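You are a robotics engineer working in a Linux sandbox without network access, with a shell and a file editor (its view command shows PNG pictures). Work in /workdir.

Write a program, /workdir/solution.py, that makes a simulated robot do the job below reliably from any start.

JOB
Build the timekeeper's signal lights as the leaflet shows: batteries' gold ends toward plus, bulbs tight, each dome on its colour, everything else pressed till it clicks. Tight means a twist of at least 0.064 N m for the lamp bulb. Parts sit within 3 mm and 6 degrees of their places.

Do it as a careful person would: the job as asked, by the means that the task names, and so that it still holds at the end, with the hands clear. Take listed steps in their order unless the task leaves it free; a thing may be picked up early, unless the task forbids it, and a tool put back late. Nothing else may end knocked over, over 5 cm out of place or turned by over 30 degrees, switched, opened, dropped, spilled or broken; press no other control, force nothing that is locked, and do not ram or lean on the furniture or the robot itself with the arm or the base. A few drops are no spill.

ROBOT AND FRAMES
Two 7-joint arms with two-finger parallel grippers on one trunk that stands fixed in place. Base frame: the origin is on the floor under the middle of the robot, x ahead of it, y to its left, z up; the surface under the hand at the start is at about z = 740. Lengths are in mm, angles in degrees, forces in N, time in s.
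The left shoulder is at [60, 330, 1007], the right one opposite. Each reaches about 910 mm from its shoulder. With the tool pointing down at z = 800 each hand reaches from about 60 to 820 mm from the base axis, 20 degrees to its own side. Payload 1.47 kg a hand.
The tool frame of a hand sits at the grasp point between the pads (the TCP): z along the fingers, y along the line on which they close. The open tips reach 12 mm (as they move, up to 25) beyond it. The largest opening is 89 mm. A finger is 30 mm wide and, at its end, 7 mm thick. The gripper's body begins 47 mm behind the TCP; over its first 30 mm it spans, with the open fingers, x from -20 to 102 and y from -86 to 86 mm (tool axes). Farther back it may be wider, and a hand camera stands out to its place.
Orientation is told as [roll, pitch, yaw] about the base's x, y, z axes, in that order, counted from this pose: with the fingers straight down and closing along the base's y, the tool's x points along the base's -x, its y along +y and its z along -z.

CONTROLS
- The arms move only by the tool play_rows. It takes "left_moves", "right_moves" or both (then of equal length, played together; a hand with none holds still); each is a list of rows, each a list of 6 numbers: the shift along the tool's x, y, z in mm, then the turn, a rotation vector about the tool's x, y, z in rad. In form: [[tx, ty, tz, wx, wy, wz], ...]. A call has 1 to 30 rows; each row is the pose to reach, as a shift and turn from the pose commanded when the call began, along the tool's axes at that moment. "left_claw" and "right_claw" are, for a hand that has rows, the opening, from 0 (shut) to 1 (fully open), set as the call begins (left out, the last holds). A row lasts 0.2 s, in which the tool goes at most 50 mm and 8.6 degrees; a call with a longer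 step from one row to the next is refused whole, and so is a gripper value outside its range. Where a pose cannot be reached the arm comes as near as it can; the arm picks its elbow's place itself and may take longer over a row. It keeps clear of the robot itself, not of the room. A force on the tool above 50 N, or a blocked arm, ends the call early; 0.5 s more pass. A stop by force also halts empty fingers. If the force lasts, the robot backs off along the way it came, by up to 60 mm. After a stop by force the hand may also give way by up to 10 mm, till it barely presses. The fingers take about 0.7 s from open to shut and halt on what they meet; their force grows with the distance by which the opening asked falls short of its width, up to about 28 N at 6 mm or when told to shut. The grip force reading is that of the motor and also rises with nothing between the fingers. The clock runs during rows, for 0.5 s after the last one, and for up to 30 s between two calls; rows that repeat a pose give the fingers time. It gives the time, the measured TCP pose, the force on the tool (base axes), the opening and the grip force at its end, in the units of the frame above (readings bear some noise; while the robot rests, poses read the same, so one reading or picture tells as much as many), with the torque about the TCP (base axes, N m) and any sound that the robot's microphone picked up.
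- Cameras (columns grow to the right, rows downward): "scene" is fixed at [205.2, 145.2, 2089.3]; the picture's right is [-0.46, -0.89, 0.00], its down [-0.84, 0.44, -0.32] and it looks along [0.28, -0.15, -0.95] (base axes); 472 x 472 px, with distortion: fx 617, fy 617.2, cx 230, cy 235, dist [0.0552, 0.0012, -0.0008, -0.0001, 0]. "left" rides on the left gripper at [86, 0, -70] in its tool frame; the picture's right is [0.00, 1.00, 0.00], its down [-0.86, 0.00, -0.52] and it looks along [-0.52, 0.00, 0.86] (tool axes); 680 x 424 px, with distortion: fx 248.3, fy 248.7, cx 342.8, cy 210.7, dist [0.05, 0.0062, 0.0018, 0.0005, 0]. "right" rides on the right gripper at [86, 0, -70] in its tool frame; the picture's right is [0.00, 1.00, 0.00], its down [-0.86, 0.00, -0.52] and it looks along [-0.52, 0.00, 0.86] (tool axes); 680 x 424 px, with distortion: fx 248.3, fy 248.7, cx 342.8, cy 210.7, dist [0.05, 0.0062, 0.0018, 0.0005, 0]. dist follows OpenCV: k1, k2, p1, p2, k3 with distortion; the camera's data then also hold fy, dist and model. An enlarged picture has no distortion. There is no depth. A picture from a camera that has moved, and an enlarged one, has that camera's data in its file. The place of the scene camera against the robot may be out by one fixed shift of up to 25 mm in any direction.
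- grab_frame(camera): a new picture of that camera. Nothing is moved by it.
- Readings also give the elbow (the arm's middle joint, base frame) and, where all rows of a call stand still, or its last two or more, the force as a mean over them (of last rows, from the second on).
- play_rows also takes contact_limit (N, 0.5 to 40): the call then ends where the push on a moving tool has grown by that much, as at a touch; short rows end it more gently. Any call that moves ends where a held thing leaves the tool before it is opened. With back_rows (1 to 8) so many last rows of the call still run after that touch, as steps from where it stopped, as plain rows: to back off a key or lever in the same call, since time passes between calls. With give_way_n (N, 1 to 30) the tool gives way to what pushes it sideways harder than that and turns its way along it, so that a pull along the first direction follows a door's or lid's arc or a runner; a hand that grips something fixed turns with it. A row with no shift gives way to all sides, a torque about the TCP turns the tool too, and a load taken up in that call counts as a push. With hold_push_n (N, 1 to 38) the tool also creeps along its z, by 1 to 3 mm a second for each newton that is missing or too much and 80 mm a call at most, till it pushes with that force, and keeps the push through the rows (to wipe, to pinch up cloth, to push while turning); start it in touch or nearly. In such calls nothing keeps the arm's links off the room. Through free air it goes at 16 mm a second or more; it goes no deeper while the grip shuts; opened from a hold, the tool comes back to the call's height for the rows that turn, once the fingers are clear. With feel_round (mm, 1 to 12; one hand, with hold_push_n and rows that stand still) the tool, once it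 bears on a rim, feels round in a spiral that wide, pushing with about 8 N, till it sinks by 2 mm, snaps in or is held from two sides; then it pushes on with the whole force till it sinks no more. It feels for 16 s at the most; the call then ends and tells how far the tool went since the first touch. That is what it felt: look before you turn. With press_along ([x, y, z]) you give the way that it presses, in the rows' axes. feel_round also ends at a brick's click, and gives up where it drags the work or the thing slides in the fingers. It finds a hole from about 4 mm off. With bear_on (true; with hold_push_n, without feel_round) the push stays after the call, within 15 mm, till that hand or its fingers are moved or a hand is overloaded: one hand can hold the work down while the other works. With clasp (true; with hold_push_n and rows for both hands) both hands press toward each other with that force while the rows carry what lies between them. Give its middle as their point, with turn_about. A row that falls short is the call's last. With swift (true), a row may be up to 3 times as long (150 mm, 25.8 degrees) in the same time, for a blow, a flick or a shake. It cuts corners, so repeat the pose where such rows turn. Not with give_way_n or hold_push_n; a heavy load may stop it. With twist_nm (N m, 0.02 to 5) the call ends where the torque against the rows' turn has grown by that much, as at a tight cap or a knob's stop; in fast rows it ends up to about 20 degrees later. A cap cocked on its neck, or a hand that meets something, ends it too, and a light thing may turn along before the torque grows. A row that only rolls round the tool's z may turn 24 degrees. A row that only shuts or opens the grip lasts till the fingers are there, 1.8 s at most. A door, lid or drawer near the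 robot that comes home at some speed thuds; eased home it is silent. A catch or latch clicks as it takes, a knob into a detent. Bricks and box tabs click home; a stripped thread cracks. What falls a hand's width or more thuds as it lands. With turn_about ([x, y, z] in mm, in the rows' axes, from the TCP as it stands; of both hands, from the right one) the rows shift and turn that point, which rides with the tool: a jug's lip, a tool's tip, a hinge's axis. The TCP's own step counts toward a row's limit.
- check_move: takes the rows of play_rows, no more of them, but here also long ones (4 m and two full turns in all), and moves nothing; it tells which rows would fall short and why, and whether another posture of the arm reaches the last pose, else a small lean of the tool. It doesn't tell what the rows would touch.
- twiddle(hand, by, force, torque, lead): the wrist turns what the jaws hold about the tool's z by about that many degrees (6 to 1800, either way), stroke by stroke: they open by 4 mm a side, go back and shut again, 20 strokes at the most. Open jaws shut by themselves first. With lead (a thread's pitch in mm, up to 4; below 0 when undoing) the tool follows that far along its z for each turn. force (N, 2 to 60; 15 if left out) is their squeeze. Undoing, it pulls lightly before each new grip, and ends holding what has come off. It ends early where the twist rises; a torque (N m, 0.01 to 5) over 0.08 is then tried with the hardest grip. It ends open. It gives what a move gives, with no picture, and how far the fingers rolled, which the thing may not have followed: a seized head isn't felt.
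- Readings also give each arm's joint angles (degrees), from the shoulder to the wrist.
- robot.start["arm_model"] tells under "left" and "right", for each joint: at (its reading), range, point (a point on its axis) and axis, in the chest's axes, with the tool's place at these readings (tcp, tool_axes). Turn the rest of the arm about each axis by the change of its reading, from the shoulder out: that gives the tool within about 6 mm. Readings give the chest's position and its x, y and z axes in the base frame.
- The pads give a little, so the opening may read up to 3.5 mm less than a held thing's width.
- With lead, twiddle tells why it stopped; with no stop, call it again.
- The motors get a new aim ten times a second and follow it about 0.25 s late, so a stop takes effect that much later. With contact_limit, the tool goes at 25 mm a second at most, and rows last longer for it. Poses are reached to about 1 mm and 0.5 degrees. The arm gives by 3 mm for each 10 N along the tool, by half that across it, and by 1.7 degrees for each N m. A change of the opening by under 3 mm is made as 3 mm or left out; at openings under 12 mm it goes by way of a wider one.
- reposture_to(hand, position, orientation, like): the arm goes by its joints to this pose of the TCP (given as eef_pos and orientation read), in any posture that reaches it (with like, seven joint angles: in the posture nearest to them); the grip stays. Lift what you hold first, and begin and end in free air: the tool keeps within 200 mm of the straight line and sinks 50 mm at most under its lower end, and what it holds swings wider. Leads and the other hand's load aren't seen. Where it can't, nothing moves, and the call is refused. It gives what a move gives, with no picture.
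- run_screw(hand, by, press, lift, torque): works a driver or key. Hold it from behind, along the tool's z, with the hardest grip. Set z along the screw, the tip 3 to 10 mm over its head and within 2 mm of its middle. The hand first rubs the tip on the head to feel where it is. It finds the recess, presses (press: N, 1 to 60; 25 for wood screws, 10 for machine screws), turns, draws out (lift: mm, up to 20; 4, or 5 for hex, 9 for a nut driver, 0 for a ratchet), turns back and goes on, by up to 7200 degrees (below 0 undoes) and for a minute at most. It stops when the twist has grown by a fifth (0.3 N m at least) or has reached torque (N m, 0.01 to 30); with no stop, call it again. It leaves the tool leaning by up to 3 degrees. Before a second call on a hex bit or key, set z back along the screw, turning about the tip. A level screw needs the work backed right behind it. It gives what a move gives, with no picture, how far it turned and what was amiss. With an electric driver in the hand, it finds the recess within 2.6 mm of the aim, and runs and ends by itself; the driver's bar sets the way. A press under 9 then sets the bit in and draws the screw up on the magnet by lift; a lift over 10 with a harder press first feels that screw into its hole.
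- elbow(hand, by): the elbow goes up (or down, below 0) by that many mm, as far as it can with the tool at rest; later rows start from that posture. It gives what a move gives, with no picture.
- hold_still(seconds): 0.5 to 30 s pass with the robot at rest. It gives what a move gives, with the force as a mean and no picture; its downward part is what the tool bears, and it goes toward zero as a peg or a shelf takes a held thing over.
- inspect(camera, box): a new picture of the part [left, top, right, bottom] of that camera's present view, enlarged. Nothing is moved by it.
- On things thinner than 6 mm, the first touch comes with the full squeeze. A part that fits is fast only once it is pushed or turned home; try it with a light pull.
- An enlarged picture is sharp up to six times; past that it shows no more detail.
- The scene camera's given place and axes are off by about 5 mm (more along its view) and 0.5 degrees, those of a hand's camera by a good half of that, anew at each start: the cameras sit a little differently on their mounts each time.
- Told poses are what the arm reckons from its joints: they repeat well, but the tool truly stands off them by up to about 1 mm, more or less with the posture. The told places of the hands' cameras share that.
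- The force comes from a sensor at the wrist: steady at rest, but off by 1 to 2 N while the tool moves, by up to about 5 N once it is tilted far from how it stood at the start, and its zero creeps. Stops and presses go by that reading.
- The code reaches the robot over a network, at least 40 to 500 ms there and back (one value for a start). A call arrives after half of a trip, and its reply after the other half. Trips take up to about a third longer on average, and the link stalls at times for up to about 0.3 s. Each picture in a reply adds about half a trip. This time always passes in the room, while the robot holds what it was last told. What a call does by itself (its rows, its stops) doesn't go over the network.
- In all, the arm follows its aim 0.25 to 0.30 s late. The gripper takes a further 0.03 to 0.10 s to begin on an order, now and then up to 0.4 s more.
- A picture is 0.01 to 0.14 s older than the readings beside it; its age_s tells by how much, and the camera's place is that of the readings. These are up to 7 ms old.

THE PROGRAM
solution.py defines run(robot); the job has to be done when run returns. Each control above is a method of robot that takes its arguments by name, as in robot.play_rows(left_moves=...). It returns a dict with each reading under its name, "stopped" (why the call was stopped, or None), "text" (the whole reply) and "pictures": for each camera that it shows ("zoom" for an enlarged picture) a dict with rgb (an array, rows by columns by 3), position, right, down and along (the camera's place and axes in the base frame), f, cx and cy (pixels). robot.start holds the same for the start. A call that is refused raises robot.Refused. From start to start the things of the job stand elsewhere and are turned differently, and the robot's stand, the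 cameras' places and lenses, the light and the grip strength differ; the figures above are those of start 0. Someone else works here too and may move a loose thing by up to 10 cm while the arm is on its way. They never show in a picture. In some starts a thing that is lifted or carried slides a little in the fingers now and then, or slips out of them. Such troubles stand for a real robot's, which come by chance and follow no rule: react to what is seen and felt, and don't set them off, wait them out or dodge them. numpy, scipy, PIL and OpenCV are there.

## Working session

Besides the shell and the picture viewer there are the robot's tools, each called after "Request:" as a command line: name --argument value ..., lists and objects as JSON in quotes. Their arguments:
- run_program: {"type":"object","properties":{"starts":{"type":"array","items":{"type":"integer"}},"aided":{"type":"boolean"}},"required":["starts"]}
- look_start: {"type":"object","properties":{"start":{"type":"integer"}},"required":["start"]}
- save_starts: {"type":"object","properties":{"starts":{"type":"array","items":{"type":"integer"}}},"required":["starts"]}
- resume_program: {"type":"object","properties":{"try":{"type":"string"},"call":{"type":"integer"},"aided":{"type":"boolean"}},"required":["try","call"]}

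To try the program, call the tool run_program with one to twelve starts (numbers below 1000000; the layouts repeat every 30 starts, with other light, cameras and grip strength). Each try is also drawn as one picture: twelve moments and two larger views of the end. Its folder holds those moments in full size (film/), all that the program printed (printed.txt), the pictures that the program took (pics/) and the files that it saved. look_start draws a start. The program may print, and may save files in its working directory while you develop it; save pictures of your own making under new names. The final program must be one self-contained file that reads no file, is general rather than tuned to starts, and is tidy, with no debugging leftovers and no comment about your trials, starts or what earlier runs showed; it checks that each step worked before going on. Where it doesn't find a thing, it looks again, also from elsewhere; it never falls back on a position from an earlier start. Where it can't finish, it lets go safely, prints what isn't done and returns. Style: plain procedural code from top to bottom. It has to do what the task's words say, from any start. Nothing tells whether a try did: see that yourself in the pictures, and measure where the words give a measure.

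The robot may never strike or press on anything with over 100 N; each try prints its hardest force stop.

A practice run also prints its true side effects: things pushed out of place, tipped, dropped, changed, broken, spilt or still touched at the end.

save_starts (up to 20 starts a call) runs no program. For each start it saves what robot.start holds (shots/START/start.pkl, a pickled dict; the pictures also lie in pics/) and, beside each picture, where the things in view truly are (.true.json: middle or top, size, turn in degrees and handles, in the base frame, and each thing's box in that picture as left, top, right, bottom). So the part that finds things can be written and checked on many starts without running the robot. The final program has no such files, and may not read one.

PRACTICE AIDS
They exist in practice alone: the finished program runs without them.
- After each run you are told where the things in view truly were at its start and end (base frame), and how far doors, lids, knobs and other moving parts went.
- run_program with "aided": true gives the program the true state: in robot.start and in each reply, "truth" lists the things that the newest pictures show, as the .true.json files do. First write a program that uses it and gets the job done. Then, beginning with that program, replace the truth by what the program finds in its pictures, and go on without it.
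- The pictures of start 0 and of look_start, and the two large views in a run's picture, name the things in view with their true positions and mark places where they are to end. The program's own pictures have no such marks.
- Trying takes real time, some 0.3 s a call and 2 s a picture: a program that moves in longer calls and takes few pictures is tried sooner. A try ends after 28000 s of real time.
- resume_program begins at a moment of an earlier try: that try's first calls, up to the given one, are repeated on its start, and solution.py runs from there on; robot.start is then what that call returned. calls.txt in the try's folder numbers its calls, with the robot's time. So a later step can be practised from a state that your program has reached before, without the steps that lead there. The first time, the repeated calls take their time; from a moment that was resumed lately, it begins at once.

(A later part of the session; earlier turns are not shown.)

View /tmp/m.png

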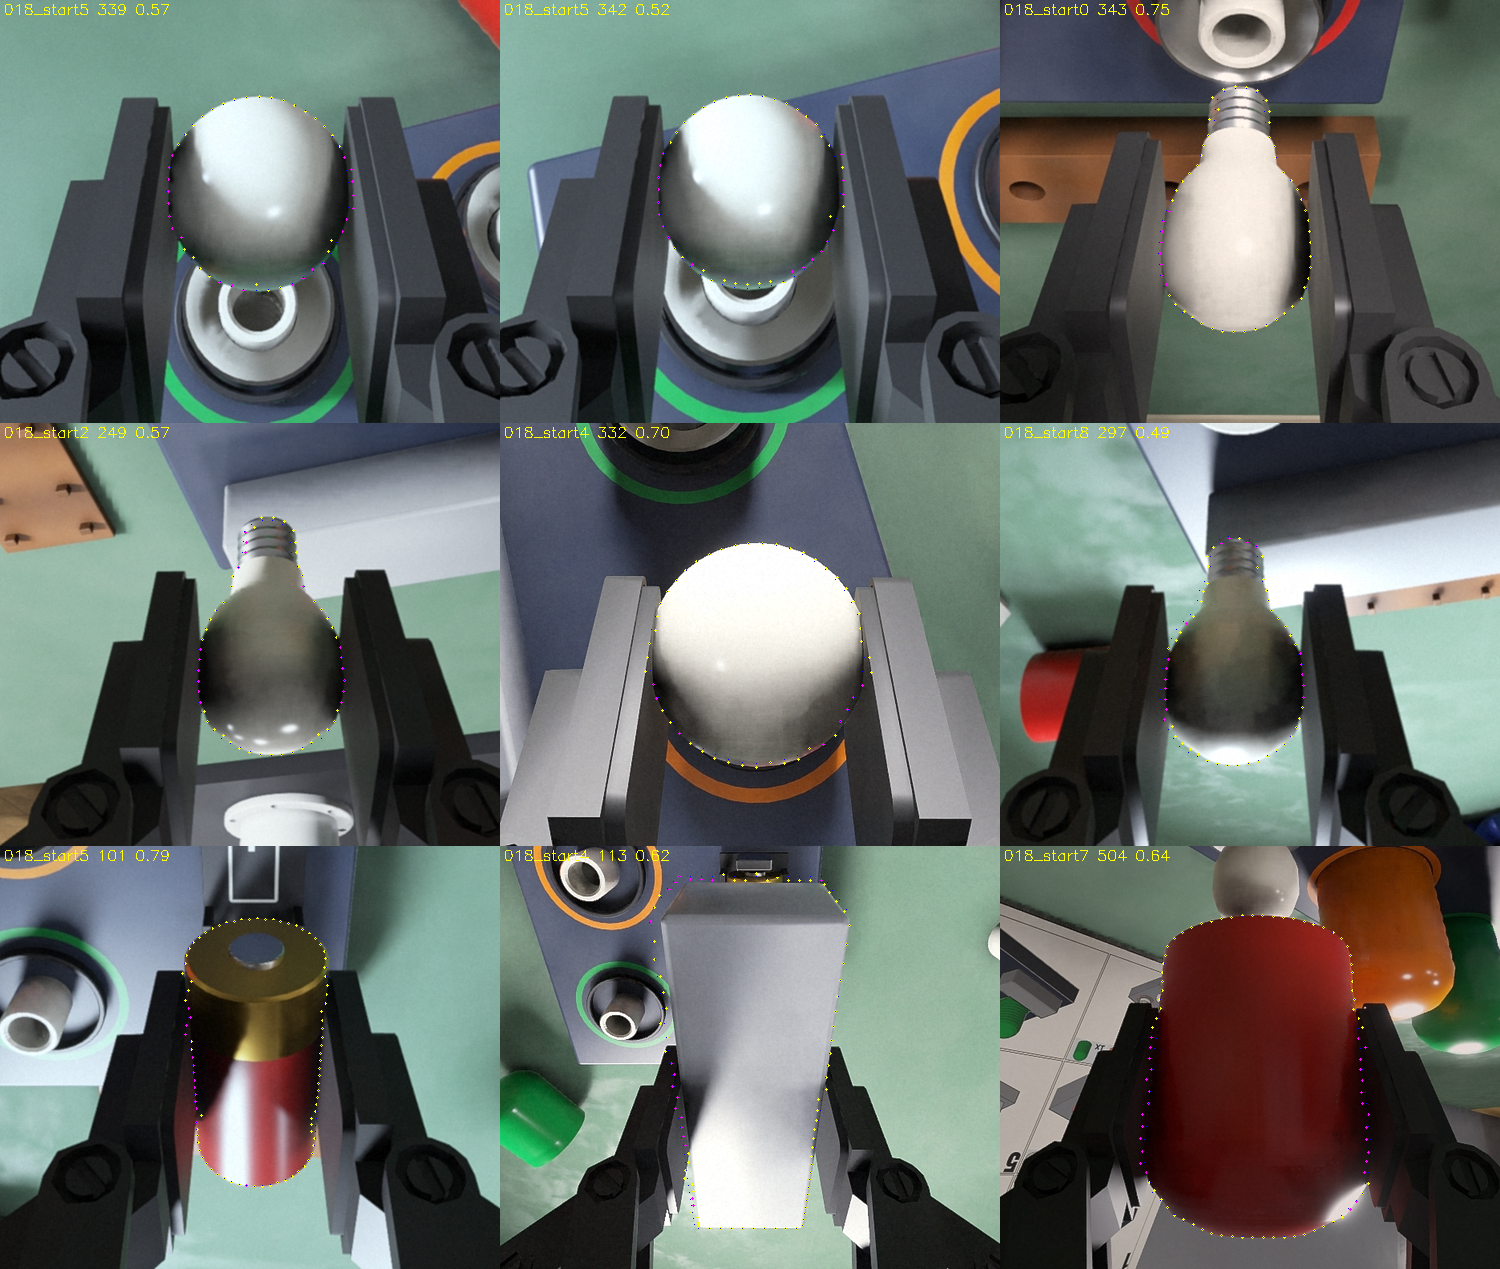

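```bash
cd /workdir; ls; wc -l src/*; cat dev/build.sh; ls runs | tail -30
```

```text
__pycache__
dev
pics
runs
shots
solution.py
src
start0
  148 src/10_core.py
  135 src/20_shapes.py
  145 src/30_motion.py
   83 src/40_camera.py
  151 src/50_outline.py
   63 src/60_case.py
  159 src/70_find.py
  151 src/80_plan.py
  450 src/90_job.py
 1485 total
#!/bin/bash
# usage: build.sh [extra files]  -> solution.py
cd /workdir; cat src/[1-9]*.py "$@" > solution.py; python3 -m py_compile solution.py
009_start0
010_start0
011_start0
012_start0
013_start0
014_start1
014_start11
015_start16
015_start18
015_start2
015_start21
015_start22
015_start28
015_start29
015_start3
015_start34
015_start44
015_start8
015_start9
016_start0
016_start3
017_start3
018_start0
018_start1
018_start2
018_start4
018_start5
018_start6
018_start7
018_start8
```

```bash
cd /workdir; cat src/10_core* src/20_shapes*
```

```text
"""Builds the timekeeper's signal lights in the order of the leaflet.

The hand cameras survey the table and are calibrated on the case's coloured rings. Each part is then
found by fitting its outline, taken with a planned grip, checked in the hand and put in its seat.
Lengths are in mm, angles in degrees and forces in N.
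"""
import itertools
import math

import cv2
import numpy as np
from scipy.optimize import least_squares
from scipy.spatial.transform import Rotation

HANDS = ("left", "right")
UP = np.array([0.0, 0.0, 1.0])
FINGERS_DOWN = np.diag([-1.0, 1.0, -1.0])
CAMERA_AT = np.array([86.0, 0.0, -70.0])
CAMERA_PITCH = 31.1
FULL_OPENING = 88.7
TABLE = 740.0
DECK = TABLE + 38.0
SIDE = {"left": 1, "right": -1}
PARKING = np.array([230.0, 620.0, 1030.0])

link = {}       # the robot
reading = {}    # its newest readings
aim = {}        # per hand, the pose last commanded
arm = {}        # per hand, the arm's joints with all angles at zero
mount = {}      # per hand, the correction of its camera's place
held = {}       # per hand, the part that it holds and that part's pose in the tool's frame
world = {"parts": [], "blocks": [], "case": None, "clicks": 0, "stale": False, "mishaps": []}


class Setback(Exception):
    """A step did not work out and may be tried again."""


# ---------------------------------------------------------------- geometry

def turn(axis, degrees):
    return Rotation.from_rotvec(np.multiply.outer(np.radians(degrees), np.asarray(axis, float))).as_matrix()


def unit(v):
    return v / np.maximum(np.linalg.norm(v, axis=-1, keepdims=True), 1e-9)


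def heading_of(v):
    return math.degrees(math.atan2(v[1], v[0]))


def angle_between(a, b):
    return np.degrees(np.arccos(np.clip(np.sum(unit(a) * unit(b), axis=-1), -1, 1)))


def rotation_between(A, B):
    return math.degrees(Rotation.from_matrix(A.T @ B).magnitude())


def tilted(heading, tilt):
    """Tool axes with the camera's side toward that heading and raised by that tilt."""
    return turn(UP, heading) @ turn([0, -1, 0], tilt) @ np.diag([1.0, -1.0, -1.0])


def compose(a, b):
    """Poses are pairs of a place and axes; b is given in the frame of a."""
    return a[0] + a[1] @ b[0], a[1] @ b[1]


def invert(a):
    return -a[1].T @ a[0], a[1].T


def place(pose, points):
    return pose[0] + np.asarray(points, float) @ pose[1].T


def raised(pose, height):
    return pose[0] + UP * height, pose[1]


# ---------------------------------------------------------------- kinematics

def read_arm(hand, start):
    model = start["arm_model"][hand]
    points, axes = np.array(model["point"], float), unit(np.array(model["axis"], float))
    tcp, tool = np.array(model["tcp"], float), np.array(model["tool_axes"], float).T
    for j in range(7):
        back = turn(axes[j], -model["at"][j])
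        points[j + 1:] = (points[j + 1:] - points[j]) @ back.T + points[j]
        axes[j + 1:] = axes[j + 1:] @ back.T
        tcp, tool = back @ (tcp - points[j]) + points[j], back @ tool
    chest = np.array(start["chest position"], float), np.array(start["chest axes"], float).T
    axes = axes @ chest[1].T
    low, high = np.array(model["range"], float).T + [[6], [-6]]
    low[3] = 26
    arm[hand] = dict(points=place(chest, points), axes=axes, tool=compose(chest, (tcp, tool)), low=low, high=high,
                     skew=np.array([np.cross(np.eye(3), a) for a in axes]))


def forward(hand, joints):
    """For rows of joint angles: the tool's places and axes, and the joints' places and axes."""
    model, angles = arm[hand], np.radians(joints)
    R, t = np.tile(np.eye(3), (len(angles), 1, 1)), np.zeros((len(angles), 3))
    points, axes = np.empty((2, len(angles), 7, 3))
    for j, skew in enumerate(model["skew"]):
        points[:, j], axes[:, j] = R @ model["points"][j] + t, R @ model["axes"][j]
        angle = angles[:, j, None, None]
        R = R @ (np.eye(3) + np.sin(angle) * skew + (1 - np.cos(angle)) * (skew @ skew))
        t = points[:, j] - R @ model["points"][j]
    return R @ model["tool"][0] + t, R @ model["tool"][1], points, axes


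def inverse(hand, p, R, like=None):
    """Joint angles for rows of tool poses, with the elbow up, and a cost that is infinite out of reach."""
    model = arm[hand]
    wrist = p - 200 * R[:, :, 2] - model["points"][0]
    joints = np.tile([0.0, 20, 0, 90, 0, 60, 0], (len(p), 1))
    joints[:, 0] = np.degrees(np.arctan2(wrist[:, 1], wrist[:, 0])) * model["axes"][0][2]
    if like is not None:
        joints[:, :6] = like[:6]
    for step in range(36):
        at, axes, points, spins = forward(hand, joints)
        error = np.hstack([(p - at) / 300, R[:, :, 2] - axes[:, :, 2]])
        J = np.concatenate([np.cross(spins, at[:, None] - points) / 300, np.cross(spins, axes[:, None, :, 2])], 2)
        J = J[:, :6].transpose(0, 2, 1)
        drift = -np.radians(joints[:, :6]) * [0, 0, 0.4, 0, 0.25, 0] * (step < 24 and like is None)
        damped = J @ J.transpose(0, 2, 1) + (2e-3 if step < 24 else 2e-4) * np.eye(6)
        rest = np.linalg.solve(damped, error[:, :, None] - J @ drift[:, :, None])
        change = drift + (J.transpose(0, 2, 1) @ rest)[:, :, 0]
        change *= np.minimum(1, 0.35 / np.maximum(np.abs(change).max(1, keepdims=True), 1e-9))
        joints[:, :6] = np.clip(joints[:, :6] + np.degrees(change), model["low"][:6], model["high"][:6])
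    at, axes, _, spins = forward(hand, joints)
    joints[:, 6] = np.degrees(np.arctan2(np.sum(np.cross(axes[:, :, 0], R[:, :, 0]) * spins[:, 6], 1),
                                         np.sum(axes[:, :, 0] * R[:, :, 0], 1)))
    miss = np.linalg.norm(p - at, axis=1) + 3 * angle_between(axes[:, :, 2], R[:, :, 2])
    size = np.abs(joints)
    cost = (np.maximum(45 - joints[:, 3], 0) * 0.6 + np.maximum(joints[:, 3] - 148, 0) * 1.5
            + np.maximum(size[:, 6] - 130, 0) * 0.4 + np.maximum(size[:, 4] - 45, 0) * 0.3 + size[:, 2] * 0.1)
    from_other = np.linalg.norm(p[:, :2] - PARKING[:2] * [1, -SIDE[hand]], axis=1)
    cost += np.maximum(500 - from_other, 0) * 0.1
    for other, (place_then, axes_then) in world["mishaps"]:
        alike = (np.linalg.norm(p - place_then, axis=1) < 130) & (np.sum(R * axes_then, (1, 2)) > 2.75)
        cost += 10 * alike * (other == hand)
    usable = ((miss < 0.7) & (size[:, 6] < model["high"][6]) & (size[:, 4] < 110) & (joints[:, 3] < 166)
              & (from_other > 280))
    return joints, np.where(usable, cost, np.inf)


# ---------------------------------------------------------------- shapes and clearances

def lathe(*profile):
    """Points of a turned body from pairs of height and radius."""
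    angles = np.radians(np.arange(0, 360, 7.5))
    return np.array([[r * math.cos(a), r * math.sin(a), z] for z, r in profile for a in angles])


def lattice(xs, ys, zs):
    return np.array([[x, y, z] for x in xs for y in ys for z in zs], float)


# Each kind of part, about its middle, with z toward its top (a battery's: toward its gold end):
# the outlines by which it shows (each made of convex pieces), half its size, the height at which it is gripped,
# how far past that the finger tips may reach (best first), and how it can rest (a tilt and its middle's height).
KINDS = {
    "battery": dict(outlines=[[lathe((-25, 12), (-24.2, 12.8), (22.6, 12.8), (23.4, 12))]],
                    half=(12.8, 12.8, 25), grip=0, over=(8, 5.5, 3.5), rests=[(90, 12.8), (0, 25)]),
    "cover": dict(outlines=[[lattice((-61.1, 61.1), (-20.3, 20.3), heights)] for heights in ((-16.4, 16.4), [16.4])],
                  half=(61.3, 20.4, 16.4), grip=0, over=(6.5, 2, -3), rests=[(0, 16.4)]),
    "cap": dict(outlines=[[lathe((-9.7, 15.9), (6.2, 15.9), (9.7, 13))]],
                half=(15.9, 15.9, 9.7), grip=0, over=(5, 2, -1), rests=[(0, 9.7)]),
    "reflector": dict(outlines=[[lathe((8, 20.5))]],
                      half=(20.5, 20.5, 8), grip=0, over=(-0.5, -2, 2), rests=[(0, 8)]),
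    "bulb": dict(outlines=[[lathe((25.8, 0), (25, 5.6), (22, 10.6), (18, 13.3), (13, 14.1), (8, 14.1), (2, 12.6), (-5, 8.2)),
                            lathe((-5, 8.2), (-11.2, 7.5)), lathe((-11.2, 5.6), (-23.2, 5.4), (-24.2, 3))]],
                 half=(14.1, 14.1, 26), grip=11, over=(9, 6.5, 4.5), rests=[(76, 11.6)]),
    "dome": dict(outlines=[[lathe((-33.5, 26.8), (17.8, 26.7), (25, 23.7), (30, 17.4), (32.3, 11.3), (33.5, 0))]],
                 half=(26.9, 26.9, 33.5), grip=0, over=(12, 8, 4), rests=[(90, 26.8), (0, 33.5)]),
}

# Places on the case, in its own frame: the origin lies under its middle on the floor.
SOCKETS = {"green": (-82.0, 34.7), "amber": (0.0, 34.7), "red": (82.0, 34.7)}
CELLS = ((-77.2, -43.3), (-22.5, -43.3))
BAY = (-49.9, -43.3)
STEM = (74.3, -43.3)

# The leaflet's steps: each part's kind and colour, and where its middle sits in the end.
STEPS = ([("battery", "red and gold", (x, y, DECK + 15)) for x, y in CELLS]
         + [("cover", "white", (*BAY, DECK + 17)), ("cap", "white", (*STEM, DECK + 14))]
         + [("reflector", "metal", (x, y, DECK + 8)) for x, y in SOCKETS.values()]
         + [("bulb", "grey", (x, y, DECK + 31)) for x, y in SOCKETS.values()]
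         + [("dome", colour, (x, y, DECK + 33.5)) for colour, (x, y) in SOCKETS.items()])


def block(pose, half, turned=False):
    """An obstacle: a box, or a cylinder about its z axis."""
    return pose[0], pose[1], np.array(half, float), turned


def part_blocks(part):
    pose, kind = part["pose"], part["kind"]
    if kind == "bulb":
        return [block((place(pose, [0, 0, 11]), pose[1]), (13.5, 13.5, 13.5), True),
                block((place(pose, [0, 0, -13]), pose[1]), (8, 8, 13), True)]
    return [block(pose, KINDS[kind]["half"], kind != "cover")]


def case_blocks():
    def standing(x, y, half_x, half_y, top, turned=False):
        middle = place(world["case"], [x, y, (TABLE + top) / 2])
        return block((middle, world["case"][1]), (half_x, half_y, (top - TABLE) / 2), turned)

    blocks = [standing(0, 0, 130, 78, DECK), standing(*STEM, 5, 5, DECK + 16, True)]
    for x, y in SOCKETS.values():
        blocks += [standing(x, y, 10.3, 10.3, DECK + 20, True), standing(x, y, 23.5, 23.5, DECK + 5, True)]
    for x, y in CELLS:
        for end in (-1, 1):
            blocks += [standing(x + 21 * end, y, 3, 16.4, DECK + 12), standing(x + 27 * end, y, 1.5, 9, DECK + 19)]
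    return blocks


def obstacles(without=None):
    """Everything known to stand on the table."""
    blocks = world["blocks"] + (case_blocks() if world["case"] else [])
    carried = [part for part, _ in held.values()]
    for part in world["parts"]:
        if part["pose"] is not None and not any(part is other for other in carried + [without]):
            blocks += part_blocks(part)
    return blocks


def distance_to(points, blocks):
    """How far each point is from the table and the blocks; below zero within them."""
    gap = points[..., 2] - TABLE
    flat = points.reshape(-1, 3)
    low, high = flat.min(0) - 40, flat.max(0) + 40
    for middle, axes, half, turned in blocks:
        extent = np.abs(axes) @ half
        if (middle + extent < low).any() or (middle - extent > high).any():
            continue
        x, y, z = np.moveaxis(np.abs((points - middle) @ axes), -1, 0)
        sides = [np.hypot(x, y) - half[0], z - half[2]] if turned else [x - half[0], y - half[1], z - half[2]]
        outside = np.sqrt(sum(np.maximum(side, 0) ** 2 for side in sides))
        gap = np.minimum(gap, outside + np.minimum(np.max(sides, 0), 0))
    return gap


def tip_length(opening):
    """How far the finger tips reach beyond the TCP."""
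    return math.sqrt(55 ** 2 - (35.5 - (FULL_OPENING - opening) / 2) ** 2) - 30


def hand_pieces(opening):
    """The hand as convex pieces in the tool's frame: two pads, then the parts behind them."""
    tip, inner = tip_length(opening), opening / 2
    pads, links = [], []
    for side in (-1, 1):
        pads.append(np.vstack([lattice((-15, -7.5, 0, 7.5, 15), (inner, inner + 7), (tip, tip - 9, tip - 22, tip - 38)),
                               lattice((-7, 7), [inner + 12], (tip - 9, tip - 22))]) * [1, side, 1])
        links.append(np.vstack([lattice((-14, 14), (inner - 2, inner + 14, inner + 27), (tip - 40, tip - 56)),
                                lattice((-10, 10), [inner + 42], (tip - 70, tip - 85)),
                                lattice((-14, 14), (12, 40), [-62])]) * [1, side, 1])
    body = np.vstack([lattice((-20, 0, 20), (-45, -22, 0, 22, 45), [-47]),
                      lattice((-30, 30), (-50, 0, 50), (-85, -120)), lattice((-48,), (-20, 0, 20), (-85, -125)),
                      lathe((-155, 42), (-200, 45), (-250, 60))[::6]])
    camera = lattice((70, 87, 104), (-14, 14), (-60, -78, -96))
    return pads + links + [body, camera]


def clearance(p, R, points, blocks):
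    """For rows of tool poses, the least distance of points that ride with the tool from the blocks."""
    return distance_to(p[:, None] + points @ R.transpose(0, 2, 1), blocks).min(1)


def riding_points(hand):
    """Points all over a hand and what it holds."""
    points = hand_pieces(reading[hand + "_opening"])
    if hand in held:
        part, pose = held[hand]
        half = np.array(KINDS[part["kind"]]["half"])
        points.append(place(pose, lattice((-1, 0, 1), (-1, 0, 1), (-1, 0, 1)) * half))
    return np.vstack(points)
```

```bash
cd /workdir; cat src/30_motion* src/40_camera* src/50_outline*
```

```text
# ---------------------------------------------------------------- moving

def call(control, **arguments):
    reply = getattr(link["robot"], control)(**arguments)
    reading.update({name: value for name, value in reply.items() if name.startswith(HANDS)})
    heard = str(reply.get("heard") or "")
    world["clicks"] += "snap" in heard or "click" in heard
    return reply


def tool_pose(hand):
    axes = Rotation.from_euler("xyz", reading[hand + "_orientation"], degrees=True).as_matrix() @ FINGERS_DOWN
    return np.array(reading[hand + "_eef_pos"], float), axes


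def is_at(hand, pose, within=3.0):
    p, R = tool_pose(hand)
    return np.linalg.norm(p - pose[0]) < within and rotation_between(R, pose[1]) < within


def play(hand, poses, opening=None, **options):
    """Plays tool poses as rows and keeps track of the commanded pose. Tells why it stopped, or None."""
    back = invert(aim[hand])
    rows = [np.r_[p, Rotation.from_matrix(R).as_rotvec()].tolist() for p, R in (compose(back, x) for x in poses)]
    if opening is not None:
        options[hand + "_claw"] = float(np.clip(opening / FULL_OPENING, 0, 1))
    reply = call("play_rows", **{hand + "_moves": rows}, **options)
    aim[hand] = poses[-1]
    if reply["stopped"] or "hold_push_n" in options or "out of reach" in reply["text"]:
        aim[hand] = tool_pose(hand)
    return reply["stopped"]


def move(hand, pose, step=40.0, rest=1, **options):
    """Moves the tool in a straight line."""
    p, R = aim[hand]
    spin = Rotation.from_matrix(R.T @ pose[1]).as_rotvec()
    count = math.ceil(max(min(np.linalg.norm(pose[0] - p) / step, 24), math.degrees(np.linalg.norm(spin)) / 7, 1))
    poses = [(p + (pose[0] - p) * s, R @ Rotation.from_rotvec(spin * s).as_matrix())
             for s in np.arange(1, count + 1) / count]
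    return play(hand, poses + poses[-1:] * rest, **options)


def set_opening(hand, opening):
    if abs(opening - reading[hand + "_opening"]) > 2:
        play(hand, [aim[hand]] * 3, opening)


def reposture(hand, pose, joints):
    """Goes to a pose by the joints. Tells whether the robot found a way."""
    angles = Rotation.from_matrix(pose[1] @ FINGERS_DOWN).as_euler("xyz", degrees=True)
    try:
        reply = call("reposture_to", hand=hand, position=pose[0].tolist(), orientation=angles.tolist(),
                     like=joints.tolist())
    except link["robot"].Refused:
        return False
    aim[hand] = pose
    if reply["stopped"] or not is_at(hand, pose, 10):
        aim[hand] = tool_pose(hand)
        raise Setback("the arm stopped on its way: %s" % reply["stopped"])
    return True


def route(hand, goal, goal_joints):
    """Three legs of joint angles (up, across, down), no higher than it takes to keep clear of what stands about."""
    ends = [tool_pose(hand), goal]
    blocks, points = obstacles(), riding_points(hand)
    best = -np.inf, None
    for height in (0, 860, 900, 950, 1000, 1050, 1100):
        stops = [np.array(reading[hand + "_joint angles"], float)] * 2 + [goal_joints] * 2
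        for via, (p, R) in enumerate(ends, 1):
            if height > p[2]:
                inward = (arm[hand]["points"][0] - p) * [1, 1, 0]
                pull = np.clip(np.linalg.norm(inward) - 640, 0, 0.35 * (height - p[2]))
                above = p + UP * (height - p[2]) + unit(inward) * pull
                roll = stops[via][6]
                stops[via] = inverse(hand, above[None], R[None], stops[via])[0][0]
                stops[via][6] = np.clip(roll + (stops[via][6] - roll + 180) % 360 - 180, -172, 172)
        legs = [np.linspace(a, b, int(np.abs(b - a).max() * 2) + 1) for a, b in zip(stops, stops[1:])]
        gaps = []
        for leg in legs:
            p, R, joints, _ = forward(hand, np.vstack([leg[::4], leg[-1]]))
            forearm = np.linspace(joints[:, 3], joints[:, 5], 5, axis=1)
            gaps.append(np.minimum(clearance(p, R, points, blocks), distance_to(forearm, blocks).min(1) - 60))
            if leg is legs[1]:
                over_table = clearance(p, R, points, [])
        spare = min(gaps[0].min() - min(gaps[0][0] - 3, 20), gaps[1].min() - 26, over_table.min() - 66,
                    gaps[2].min() - np.clip(gaps[2][-1] - 3, 0, 20))
        if spare > best[0] and min(gaps[1].min(), gaps[2].min(), gaps[0].min() - min(gaps[0][0] - 3, 0)) > 0:
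            best = spare, legs
        if spare >= 0:
            break
    if best[1] is None:
        raise Setback("no free way leads there")
    return best[1]


def follow(hand, poses):
    """Plays a dense path of tool poses as rows."""
    rows = [aim[hand]]
    for pose, following in zip(poses, poses[1:]):
        if np.linalg.norm(following[0] - rows[-1][0]) > 25 or rotation_between(following[1], rows[-1][1]) > 7.5:
            rows.append(pose)
    if play(hand, rows[1:] + poses[-1:] * 2) or not is_at(hand, poses[-1], 10):
        aim[hand] = tool_pose(hand)
        raise Setback("the arm fell short on its way")


def glide(hand, leg, end=None):
    """Goes along a path of joint angles: by the joints, in pieces if need be, or else by rows."""
    p, R, _, _ = forward(hand, leg)
    poses = list(zip(p, R))[:-1] + [end or (p[-1], R[-1])]
    off_line = np.linalg.norm(np.cross(p - p[0], unit(p[-1] - p[0])), axis=1).max()
    if off_line < 150 and p[:, 2].min() > min(p[0, 2], p[-1, 2]) - 35 and reposture(hand, poses[-1], leg[-1]):
        return
    if len(leg) < 60:
        follow(hand, poses)
    else:
        glide(hand, leg[:len(leg) // 2 + 1])
        glide(hand, leg[len(leg) // 2:], end)


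def travel(hand, goal):
    """Takes the tool through free air to a pose, with the other arm out of the way."""
    if link["working"] not in (None, hand):
        park(link["working"])
    link.update(working=hand, goal=(hand, goal))
    joints, cost = inverse(hand, goal[0][None], goal[1][None])
    if not np.isfinite(cost[0]):
        raise Setback("a pose is out of reach")
    if not is_at(hand, aim[hand], 1.5):
        aim[hand] = tool_pose(hand)
    legs = [leg for leg in route(hand, goal, joints[0]) if len(leg) > 2]
    for leg in legs:
        glide(hand, leg, goal if leg is legs[-1] else None)
    if aim[hand] is not goal or not is_at(hand, goal, 1.0):
        move(hand, goal)


def park(hand):
    link["working"] = hand
    travel(hand, (PARKING * [1, SIDE[hand], 1], tilted(60 * SIDE[hand], 0)))
    link["working"] = None


# ---------------------------------------------------------------- cameras

def corrected(view, correction):
    """The view with its camera shifted and turned on its mount (mm and degrees, in the tool's axes)."""
    axes = view["tool"][1]
    spin = Rotation.from_rotvec(axes @ np.radians(correction[3:])).as_matrix()
    return dict(view, pose=(view["told"][0] + axes @ correction[:3], spin @ view["told"][1]))


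def project(view, points):
    seen = (np.asarray(points, float) - view["pose"][0]) @ view["pose"][1]
    return seen[..., :2] / np.maximum(seen[..., 2:], 1) * view["f"] + view["centre"]


def on_level(view, pixels, height):
    """Where the rays through these pixels meet a level plane."""
    flat = (np.asarray(pixels, float) - view["centre"]) / view["f"]
    rays = np.concatenate([flat, np.ones_like(flat[..., :1])], -1) @ view["pose"][1].T
    return view["pose"][0] + rays * (height - view["pose"][0][2]) / np.minimum(rays[..., 2:], -1e-3)


def as_view(hand, picture):
    told = np.array(picture["position"], float), np.array([picture[k] for k in ("right", "down", "along")], float).T
    view = dict(hand=hand, rgb=np.asarray(picture["rgb"], np.uint8), told=told, tool=tool_pose(hand),
                opening=reading[hand + "_opening"], f=picture["f"], centre=np.array([picture["cx"], picture["cy"]]))
    return corrected(view, mount[hand])


def enlarged(hand, box):
    return as_view(hand, call("inspect", camera=hand, box=[int(x) for x in box])["pictures"]["zoom"])


def picture_of(hand, points, margin):
    """An enlarged picture that takes in these points and a margin round them."""
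    lens = link["lens"][hand]
    pitch = math.radians(CAMERA_PITCH)
    axes = np.array([[0, 1, 0], [-math.cos(pitch), 0, -math.sin(pitch)], [-math.sin(pitch), 0, math.cos(pitch)]]).T
    view = dict(pose=compose(tool_pose(hand), (CAMERA_AT, axes)), f=lens["f"], centre=np.array([lens["cx"], lens["cy"]]))
    points = np.reshape(points, (-1, 3))
    pixels = project(view, points)
    size = np.array(lens["rgb"].shape[1::-1], float)
    spread = np.ptp(pixels, axis=0) + 2 * margin * view["f"] / np.linalg.norm(points.mean(0) - view["pose"][0])
    half = size / 2 * np.clip((spread / size).max(), 0.2, 1)
    middle = np.clip((pixels.min(0) + pixels.max(0)) / 2, half, size - half)
    return enlarged(hand, np.r_[middle - half, middle + half])


def viewing_pose(target, axes, distance):
    """Where a tool with these axes has the target in the clear upper part of its picture."""
    sight = math.radians(CAMERA_PITCH - 12)
    return target - axes @ (CAMERA_AT + distance * np.array([-math.sin(sight), 0, math.cos(sight)])), axes


def go_to_view(target, hands=HANDS, distance=200.0, headings=range(0, 360, 30), slants=(0, 12, -12, 24, 36), part=None):
    """Brings a hand's camera above a place, with a free line of sight. Tells which hand."""
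    trials = [(heading, slant, distance + more) for heading in headings for slant in slants for more in (0, 40, 90)]
    poses = [viewing_pose(target, tilted(heading, CAMERA_PITCH - 12 + slant), far) for heading, slant, far in trials]
    p, R = (np.array(x) for x in zip(*poses))
    sight = unit(p + R @ CAMERA_AT - target)[:, None] * np.arange(30, 160, 15)[:, None] + target
    hidden = np.maximum(22 - distance_to(sight, obstacles(part)).min(1), 0)
    wanted = np.array([abs(slant) * 0.7 + (far - distance) * 0.15 for _, slant, far in trials]) + hidden * 2
    costs = []
    for hand in hands:
        joints, cost = inverse(hand, p, R)
        cost[clearance(p, R, riding_points(hand), obstacles()) < 18] = np.inf
        costs.append(cost + wanted + 0.04 * np.abs(joints - reading[hand + "_joint angles"]).sum(1)
                     + 12 * (link.get("working") not in (None, hand)))
    which, best = np.unravel_index(np.argmin(costs), np.shape(costs))
    if not np.isfinite(costs[which][best]):
        raise Setback("no place to look from")
    travel(hands[which], poses[best])
    return hands[which]


def begin(robot):
    link.update(robot=robot, lens=robot.start["pictures"], working=None, goal=None)
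    reading.update({name: value for name, value in robot.start.items() if name.startswith(HANDS)})
    for hand in HANDS:
        read_arm(hand, robot.start)
        aim[hand] = tool_pose(hand)
        mount[hand] = np.zeros(6)


# ---------------------------------------------------------------- colours and outlines

def ramp(values, low, high):
    return np.clip((values - low) / (high - low), 0, 1)


def likeness(view, colour):
    """Per pixel, from 0 to 1, how much it looks like that colour."""
    if "tones" not in view:
        r, g, b = np.log(cv2.GaussianBlur(view["rgb"].astype(np.float32), (0, 0), 0.8) + 12).transpose(2, 0, 1)
        view["tones"] = dict(redness=r - g, blueness=b - g, light=(r + g + b) / 3)
    tones = view["tones"]
    if colour not in tones:
        red, blue, light = tones["redness"], tones["blueness"], tones["light"]
        rules = {
            "green": lambda: ramp(-red, 0.36, 0.56),
            "red": lambda: ramp(red, 0.12, 0.35) * ramp(red + 1.2 * blue, 0.08, 0.28),
            "amber": lambda: ramp(-red - blue, 0.12, 0.3) * ramp(red, -0.12, 0) * ramp(-blue, 0.2, 0.36),
            "red and gold": lambda: np.maximum(likeness(view, "red"), likeness(view, "amber")),
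            "grey": lambda: ramp(red + blue, -0.26, -0.1) * ramp(-np.abs(red - blue), -0.3, -0.16),
            "white": lambda: likeness(view, "grey") * ramp(light, 4.2, 4.9),
            "metal": lambda: ramp(red + blue, -0.34, -0.06) * ramp(red - blue, -0.3, -0.1),
            "blue": lambda: ramp(blue - red, 0.2, 0.3) * ramp(blue, 0.04, 0.12),
            "wood": lambda: ramp(red, 0.08, 0.16) * ramp(-blue, 0.04, 0.12) * ramp(-np.abs(red + blue), -0.26, -0.18),
            "table": lambda: ramp(-red - blue, 0.12, 0.2) * ramp(-np.abs(red + 0.24), -0.22, -0.15),
            "ring": lambda: ramp(np.maximum(red, 0) - blue, -0.1, 0.3),
        }
        tones[colour] = rules[colour]()
    return tones[colour]


def sample(image, pixels):
    """The image's values at these pixels, and zero outside it."""
    pixels = np.asarray(pixels, np.float32)
    grid = pixels.reshape(len(pixels), -1, 2)
    values = cv2.remap(image, grid, None, cv2.INTER_LINEAR, borderMode=cv2.BORDER_CONSTANT, borderValue=0)
    return values.reshape(pixels.shape[:-1] + image.shape[2:])


def silhouette(view, pose, pieces):
    mask = np.zeros(view["rgb"].shape[:2], np.float32)
    for piece in pieces:
        corners = np.clip(project(view, place(pose, piece)), -5000, 5000)
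        cv2.fillConvexPoly(mask, cv2.convexHull(np.round(corners).astype(np.int32)), 1)
    return mask


def unhidden(view):
    """1 where the picture shows the room, 0 where it shows the fingers or ends."""
    if "unhidden" not in view:
        mask = 1 - silhouette(view, view["tool"], hand_pieces(view["opening"])[:4])
        view["unhidden"] = cv2.erode(mask, np.ones((7, 7)), borderType=cv2.BORDER_CONSTANT, borderValue=0)
    return view["unhidden"]


def outline(view, pose, pieces, count=90):
    """Points of a body (in its own frame) that make up its outline, with their outward normals in the picture."""
    hulls, found = [], []
    for piece in pieces:
        pixels = project(view, place(pose, piece))
        order = cv2.convexHull(pixels.astype(np.float32), returnPoints=False)[:, 0]
        sides = pixels[np.roll(order, -1)] - pixels[order]
        hulls.append((piece[order], pixels[order], unit(sides[:, ::-1] * [1, -1]), np.linalg.norm(sides, axis=1)))
    spacing = sum(hull[3].sum() for hull in hulls) / count
    for hull in hulls:
        corners, _, normals, lengths = hull
        run = np.r_[0, np.cumsum(lengths)]
        at = np.arange(spacing / 2, run[-1], spacing)
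        side = np.searchsorted(run, at) - 1
        share = ((at - run[side]) / lengths[side])[:, None]
        points = corners[side] * (1 - share) + corners[(side + 1) % len(corners)] * share
        pixels, free = project(view, place(pose, points)), np.ones(len(at), bool)
        for other in hulls:
            if other is not hull:
                free &= np.sum((pixels[:, None] - other[1]) * other[2], 2).max(1) > 1
        found.append((points[free], normals[side][free]))
    return [np.vstack(x) for x in zip(*found)]


def find_edges(view, pose, pieces, colour, reach, count=90):
    """Looks across a body's outline, that many mm each way, for the edge where its colour ends.

    Gives the outline's points that can be seen, their normals, the pixels of the edges,
    the edges' weights from 0 to 1, and the picture's mm per pixel.
    """
    points, normals = outline(view, pose, pieces, count)
    pixels = project(view, place(pose, points))
    scale = (place(pose, points.mean(0)) - view["pose"][0]) @ view["pose"][1][:, 2] / view["f"]
    seen = sample(unhidden(view), pixels) > 0.99
    points, normals, pixels = points[seen], normals[seen], pixels[seen]
    if not len(points) or scale <= 0:
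        return points[:0], normals[:0], pixels[:0], np.zeros(0), 1.0
    wing = max(4, int(2.4 / scale))
    last = max(3, int(2 * reach / scale))
    offsets = np.arange(-last - wing, last + wing + 1) / 2
    lines = pixels[:, None] + offsets[:, None] * normals[:, None]
    if "smooth" not in view:
        view["smooth"] = cv2.GaussianBlur(view["rgb"].astype(np.float32), (0, 0), 0.8)
    rgb, like = sample(view["smooth"], lines), sample(likeness(view, colour), lines)
    at = np.arange(wing, wing + 2 * last + 1)
    sums = np.cumsum(like, 1)
    step = (sums[:, at - 1] - sums[:, at - wing] - sums[:, at + wing] + sums[:, at + 1]) / (wing - 1)
    sharp = np.linalg.norm(rgb[:, at + 2] - rgb[:, at - 2], axis=2)
    strength = (np.clip(step, 0, 1) + 0.04) * sharp * sample(unhidden(view), lines[:, at + wing])
    best = np.argmax(np.sqrt(strength) * (1 - 0.4 * (offsets[at] * 2 / last) ** 2), 1)
    near = (np.abs(at - wing - best[:, None]) <= 3) * strength ** 2 + 1e-9
    shift = (near * offsets[at]).sum(1) / near.sum(1)
    weights = ramp(strength[np.arange(len(best)), best], 0.6, 4)
    return points, normals, pixels + normals * shift[:, None], weights, scale


def nudged(pose, change, axes):
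    """A pose shifted along and turned about these axes, by three lengths and three angles."""
    return pose[0] + axes @ change[:3], Rotation.from_rotvec(axes @ np.radians(change[3:])).as_matrix() @ pose[1]


def fit_outline(views, pose, pieces, colour, freedom, reaches=(6, 4, 2.5, 1.5, 1.2), axes=np.eye(3)):
    """Moves a body, by about its freedom in six ways, till its outline lies on the edges in the pictures.

    Gives its pose, the share of the visible outline that lies on edges, and the share that is visible.
    """
    change, freedom = np.zeros(6), np.array(freedom, float)
    for reach in reaches:
        now = nudged(pose, change, axes)
        rows, misses, weights = [], [], []
        for view in views:
            points, normals, edges, weight, scale = find_edges(view, now, pieces, colour, reach)
            along = [np.sum((edges - project(view, place(nudged(pose, change + step, axes), points))) * normals, 1)
                     for step in np.vstack([np.zeros(6), np.eye(6) * 0.1])]
            misses.append(along[0] * scale)
            rows.append((along[0] - along[1:]).T * scale * 10)
            weights.append(weight)
        J, miss, weight = np.vstack(rows), np.concatenate(misses), np.concatenate(weights)
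        if len(miss) < 8:
            return pose, 0.0, 0.0
        step = np.zeros(6)
        for _ in range(4):
            trust = 2 * weight / (1 + ((miss - J @ step) / (reach * 0.3)) ** 2) ** 2
            step = np.linalg.solve(J.T @ (J * trust[:, None]) + np.diag(freedom ** -2),
                                   J.T @ (trust * miss) - change * freedom ** -2)
        change += step
    on_edge = weight * ramp(-np.abs(miss - J @ step), -0.6 - scale * 0.8, -0.3 - scale * 0.4)
    return nudged(pose, change, axes), on_edge.mean(), len(miss) / sum(len(outline(view, now, pieces)[0]) for view in views)


def fit_part(views, part, pose, freedom, **options):
    """Fits a part by whichever of its outlines shows best."""
    return max((fit_outline(views, pose, pieces, part["colour"], freedom, **options)
                for pieces in KINDS[part["kind"]]["outlines"]), key=lambda fit: fit[1])
```

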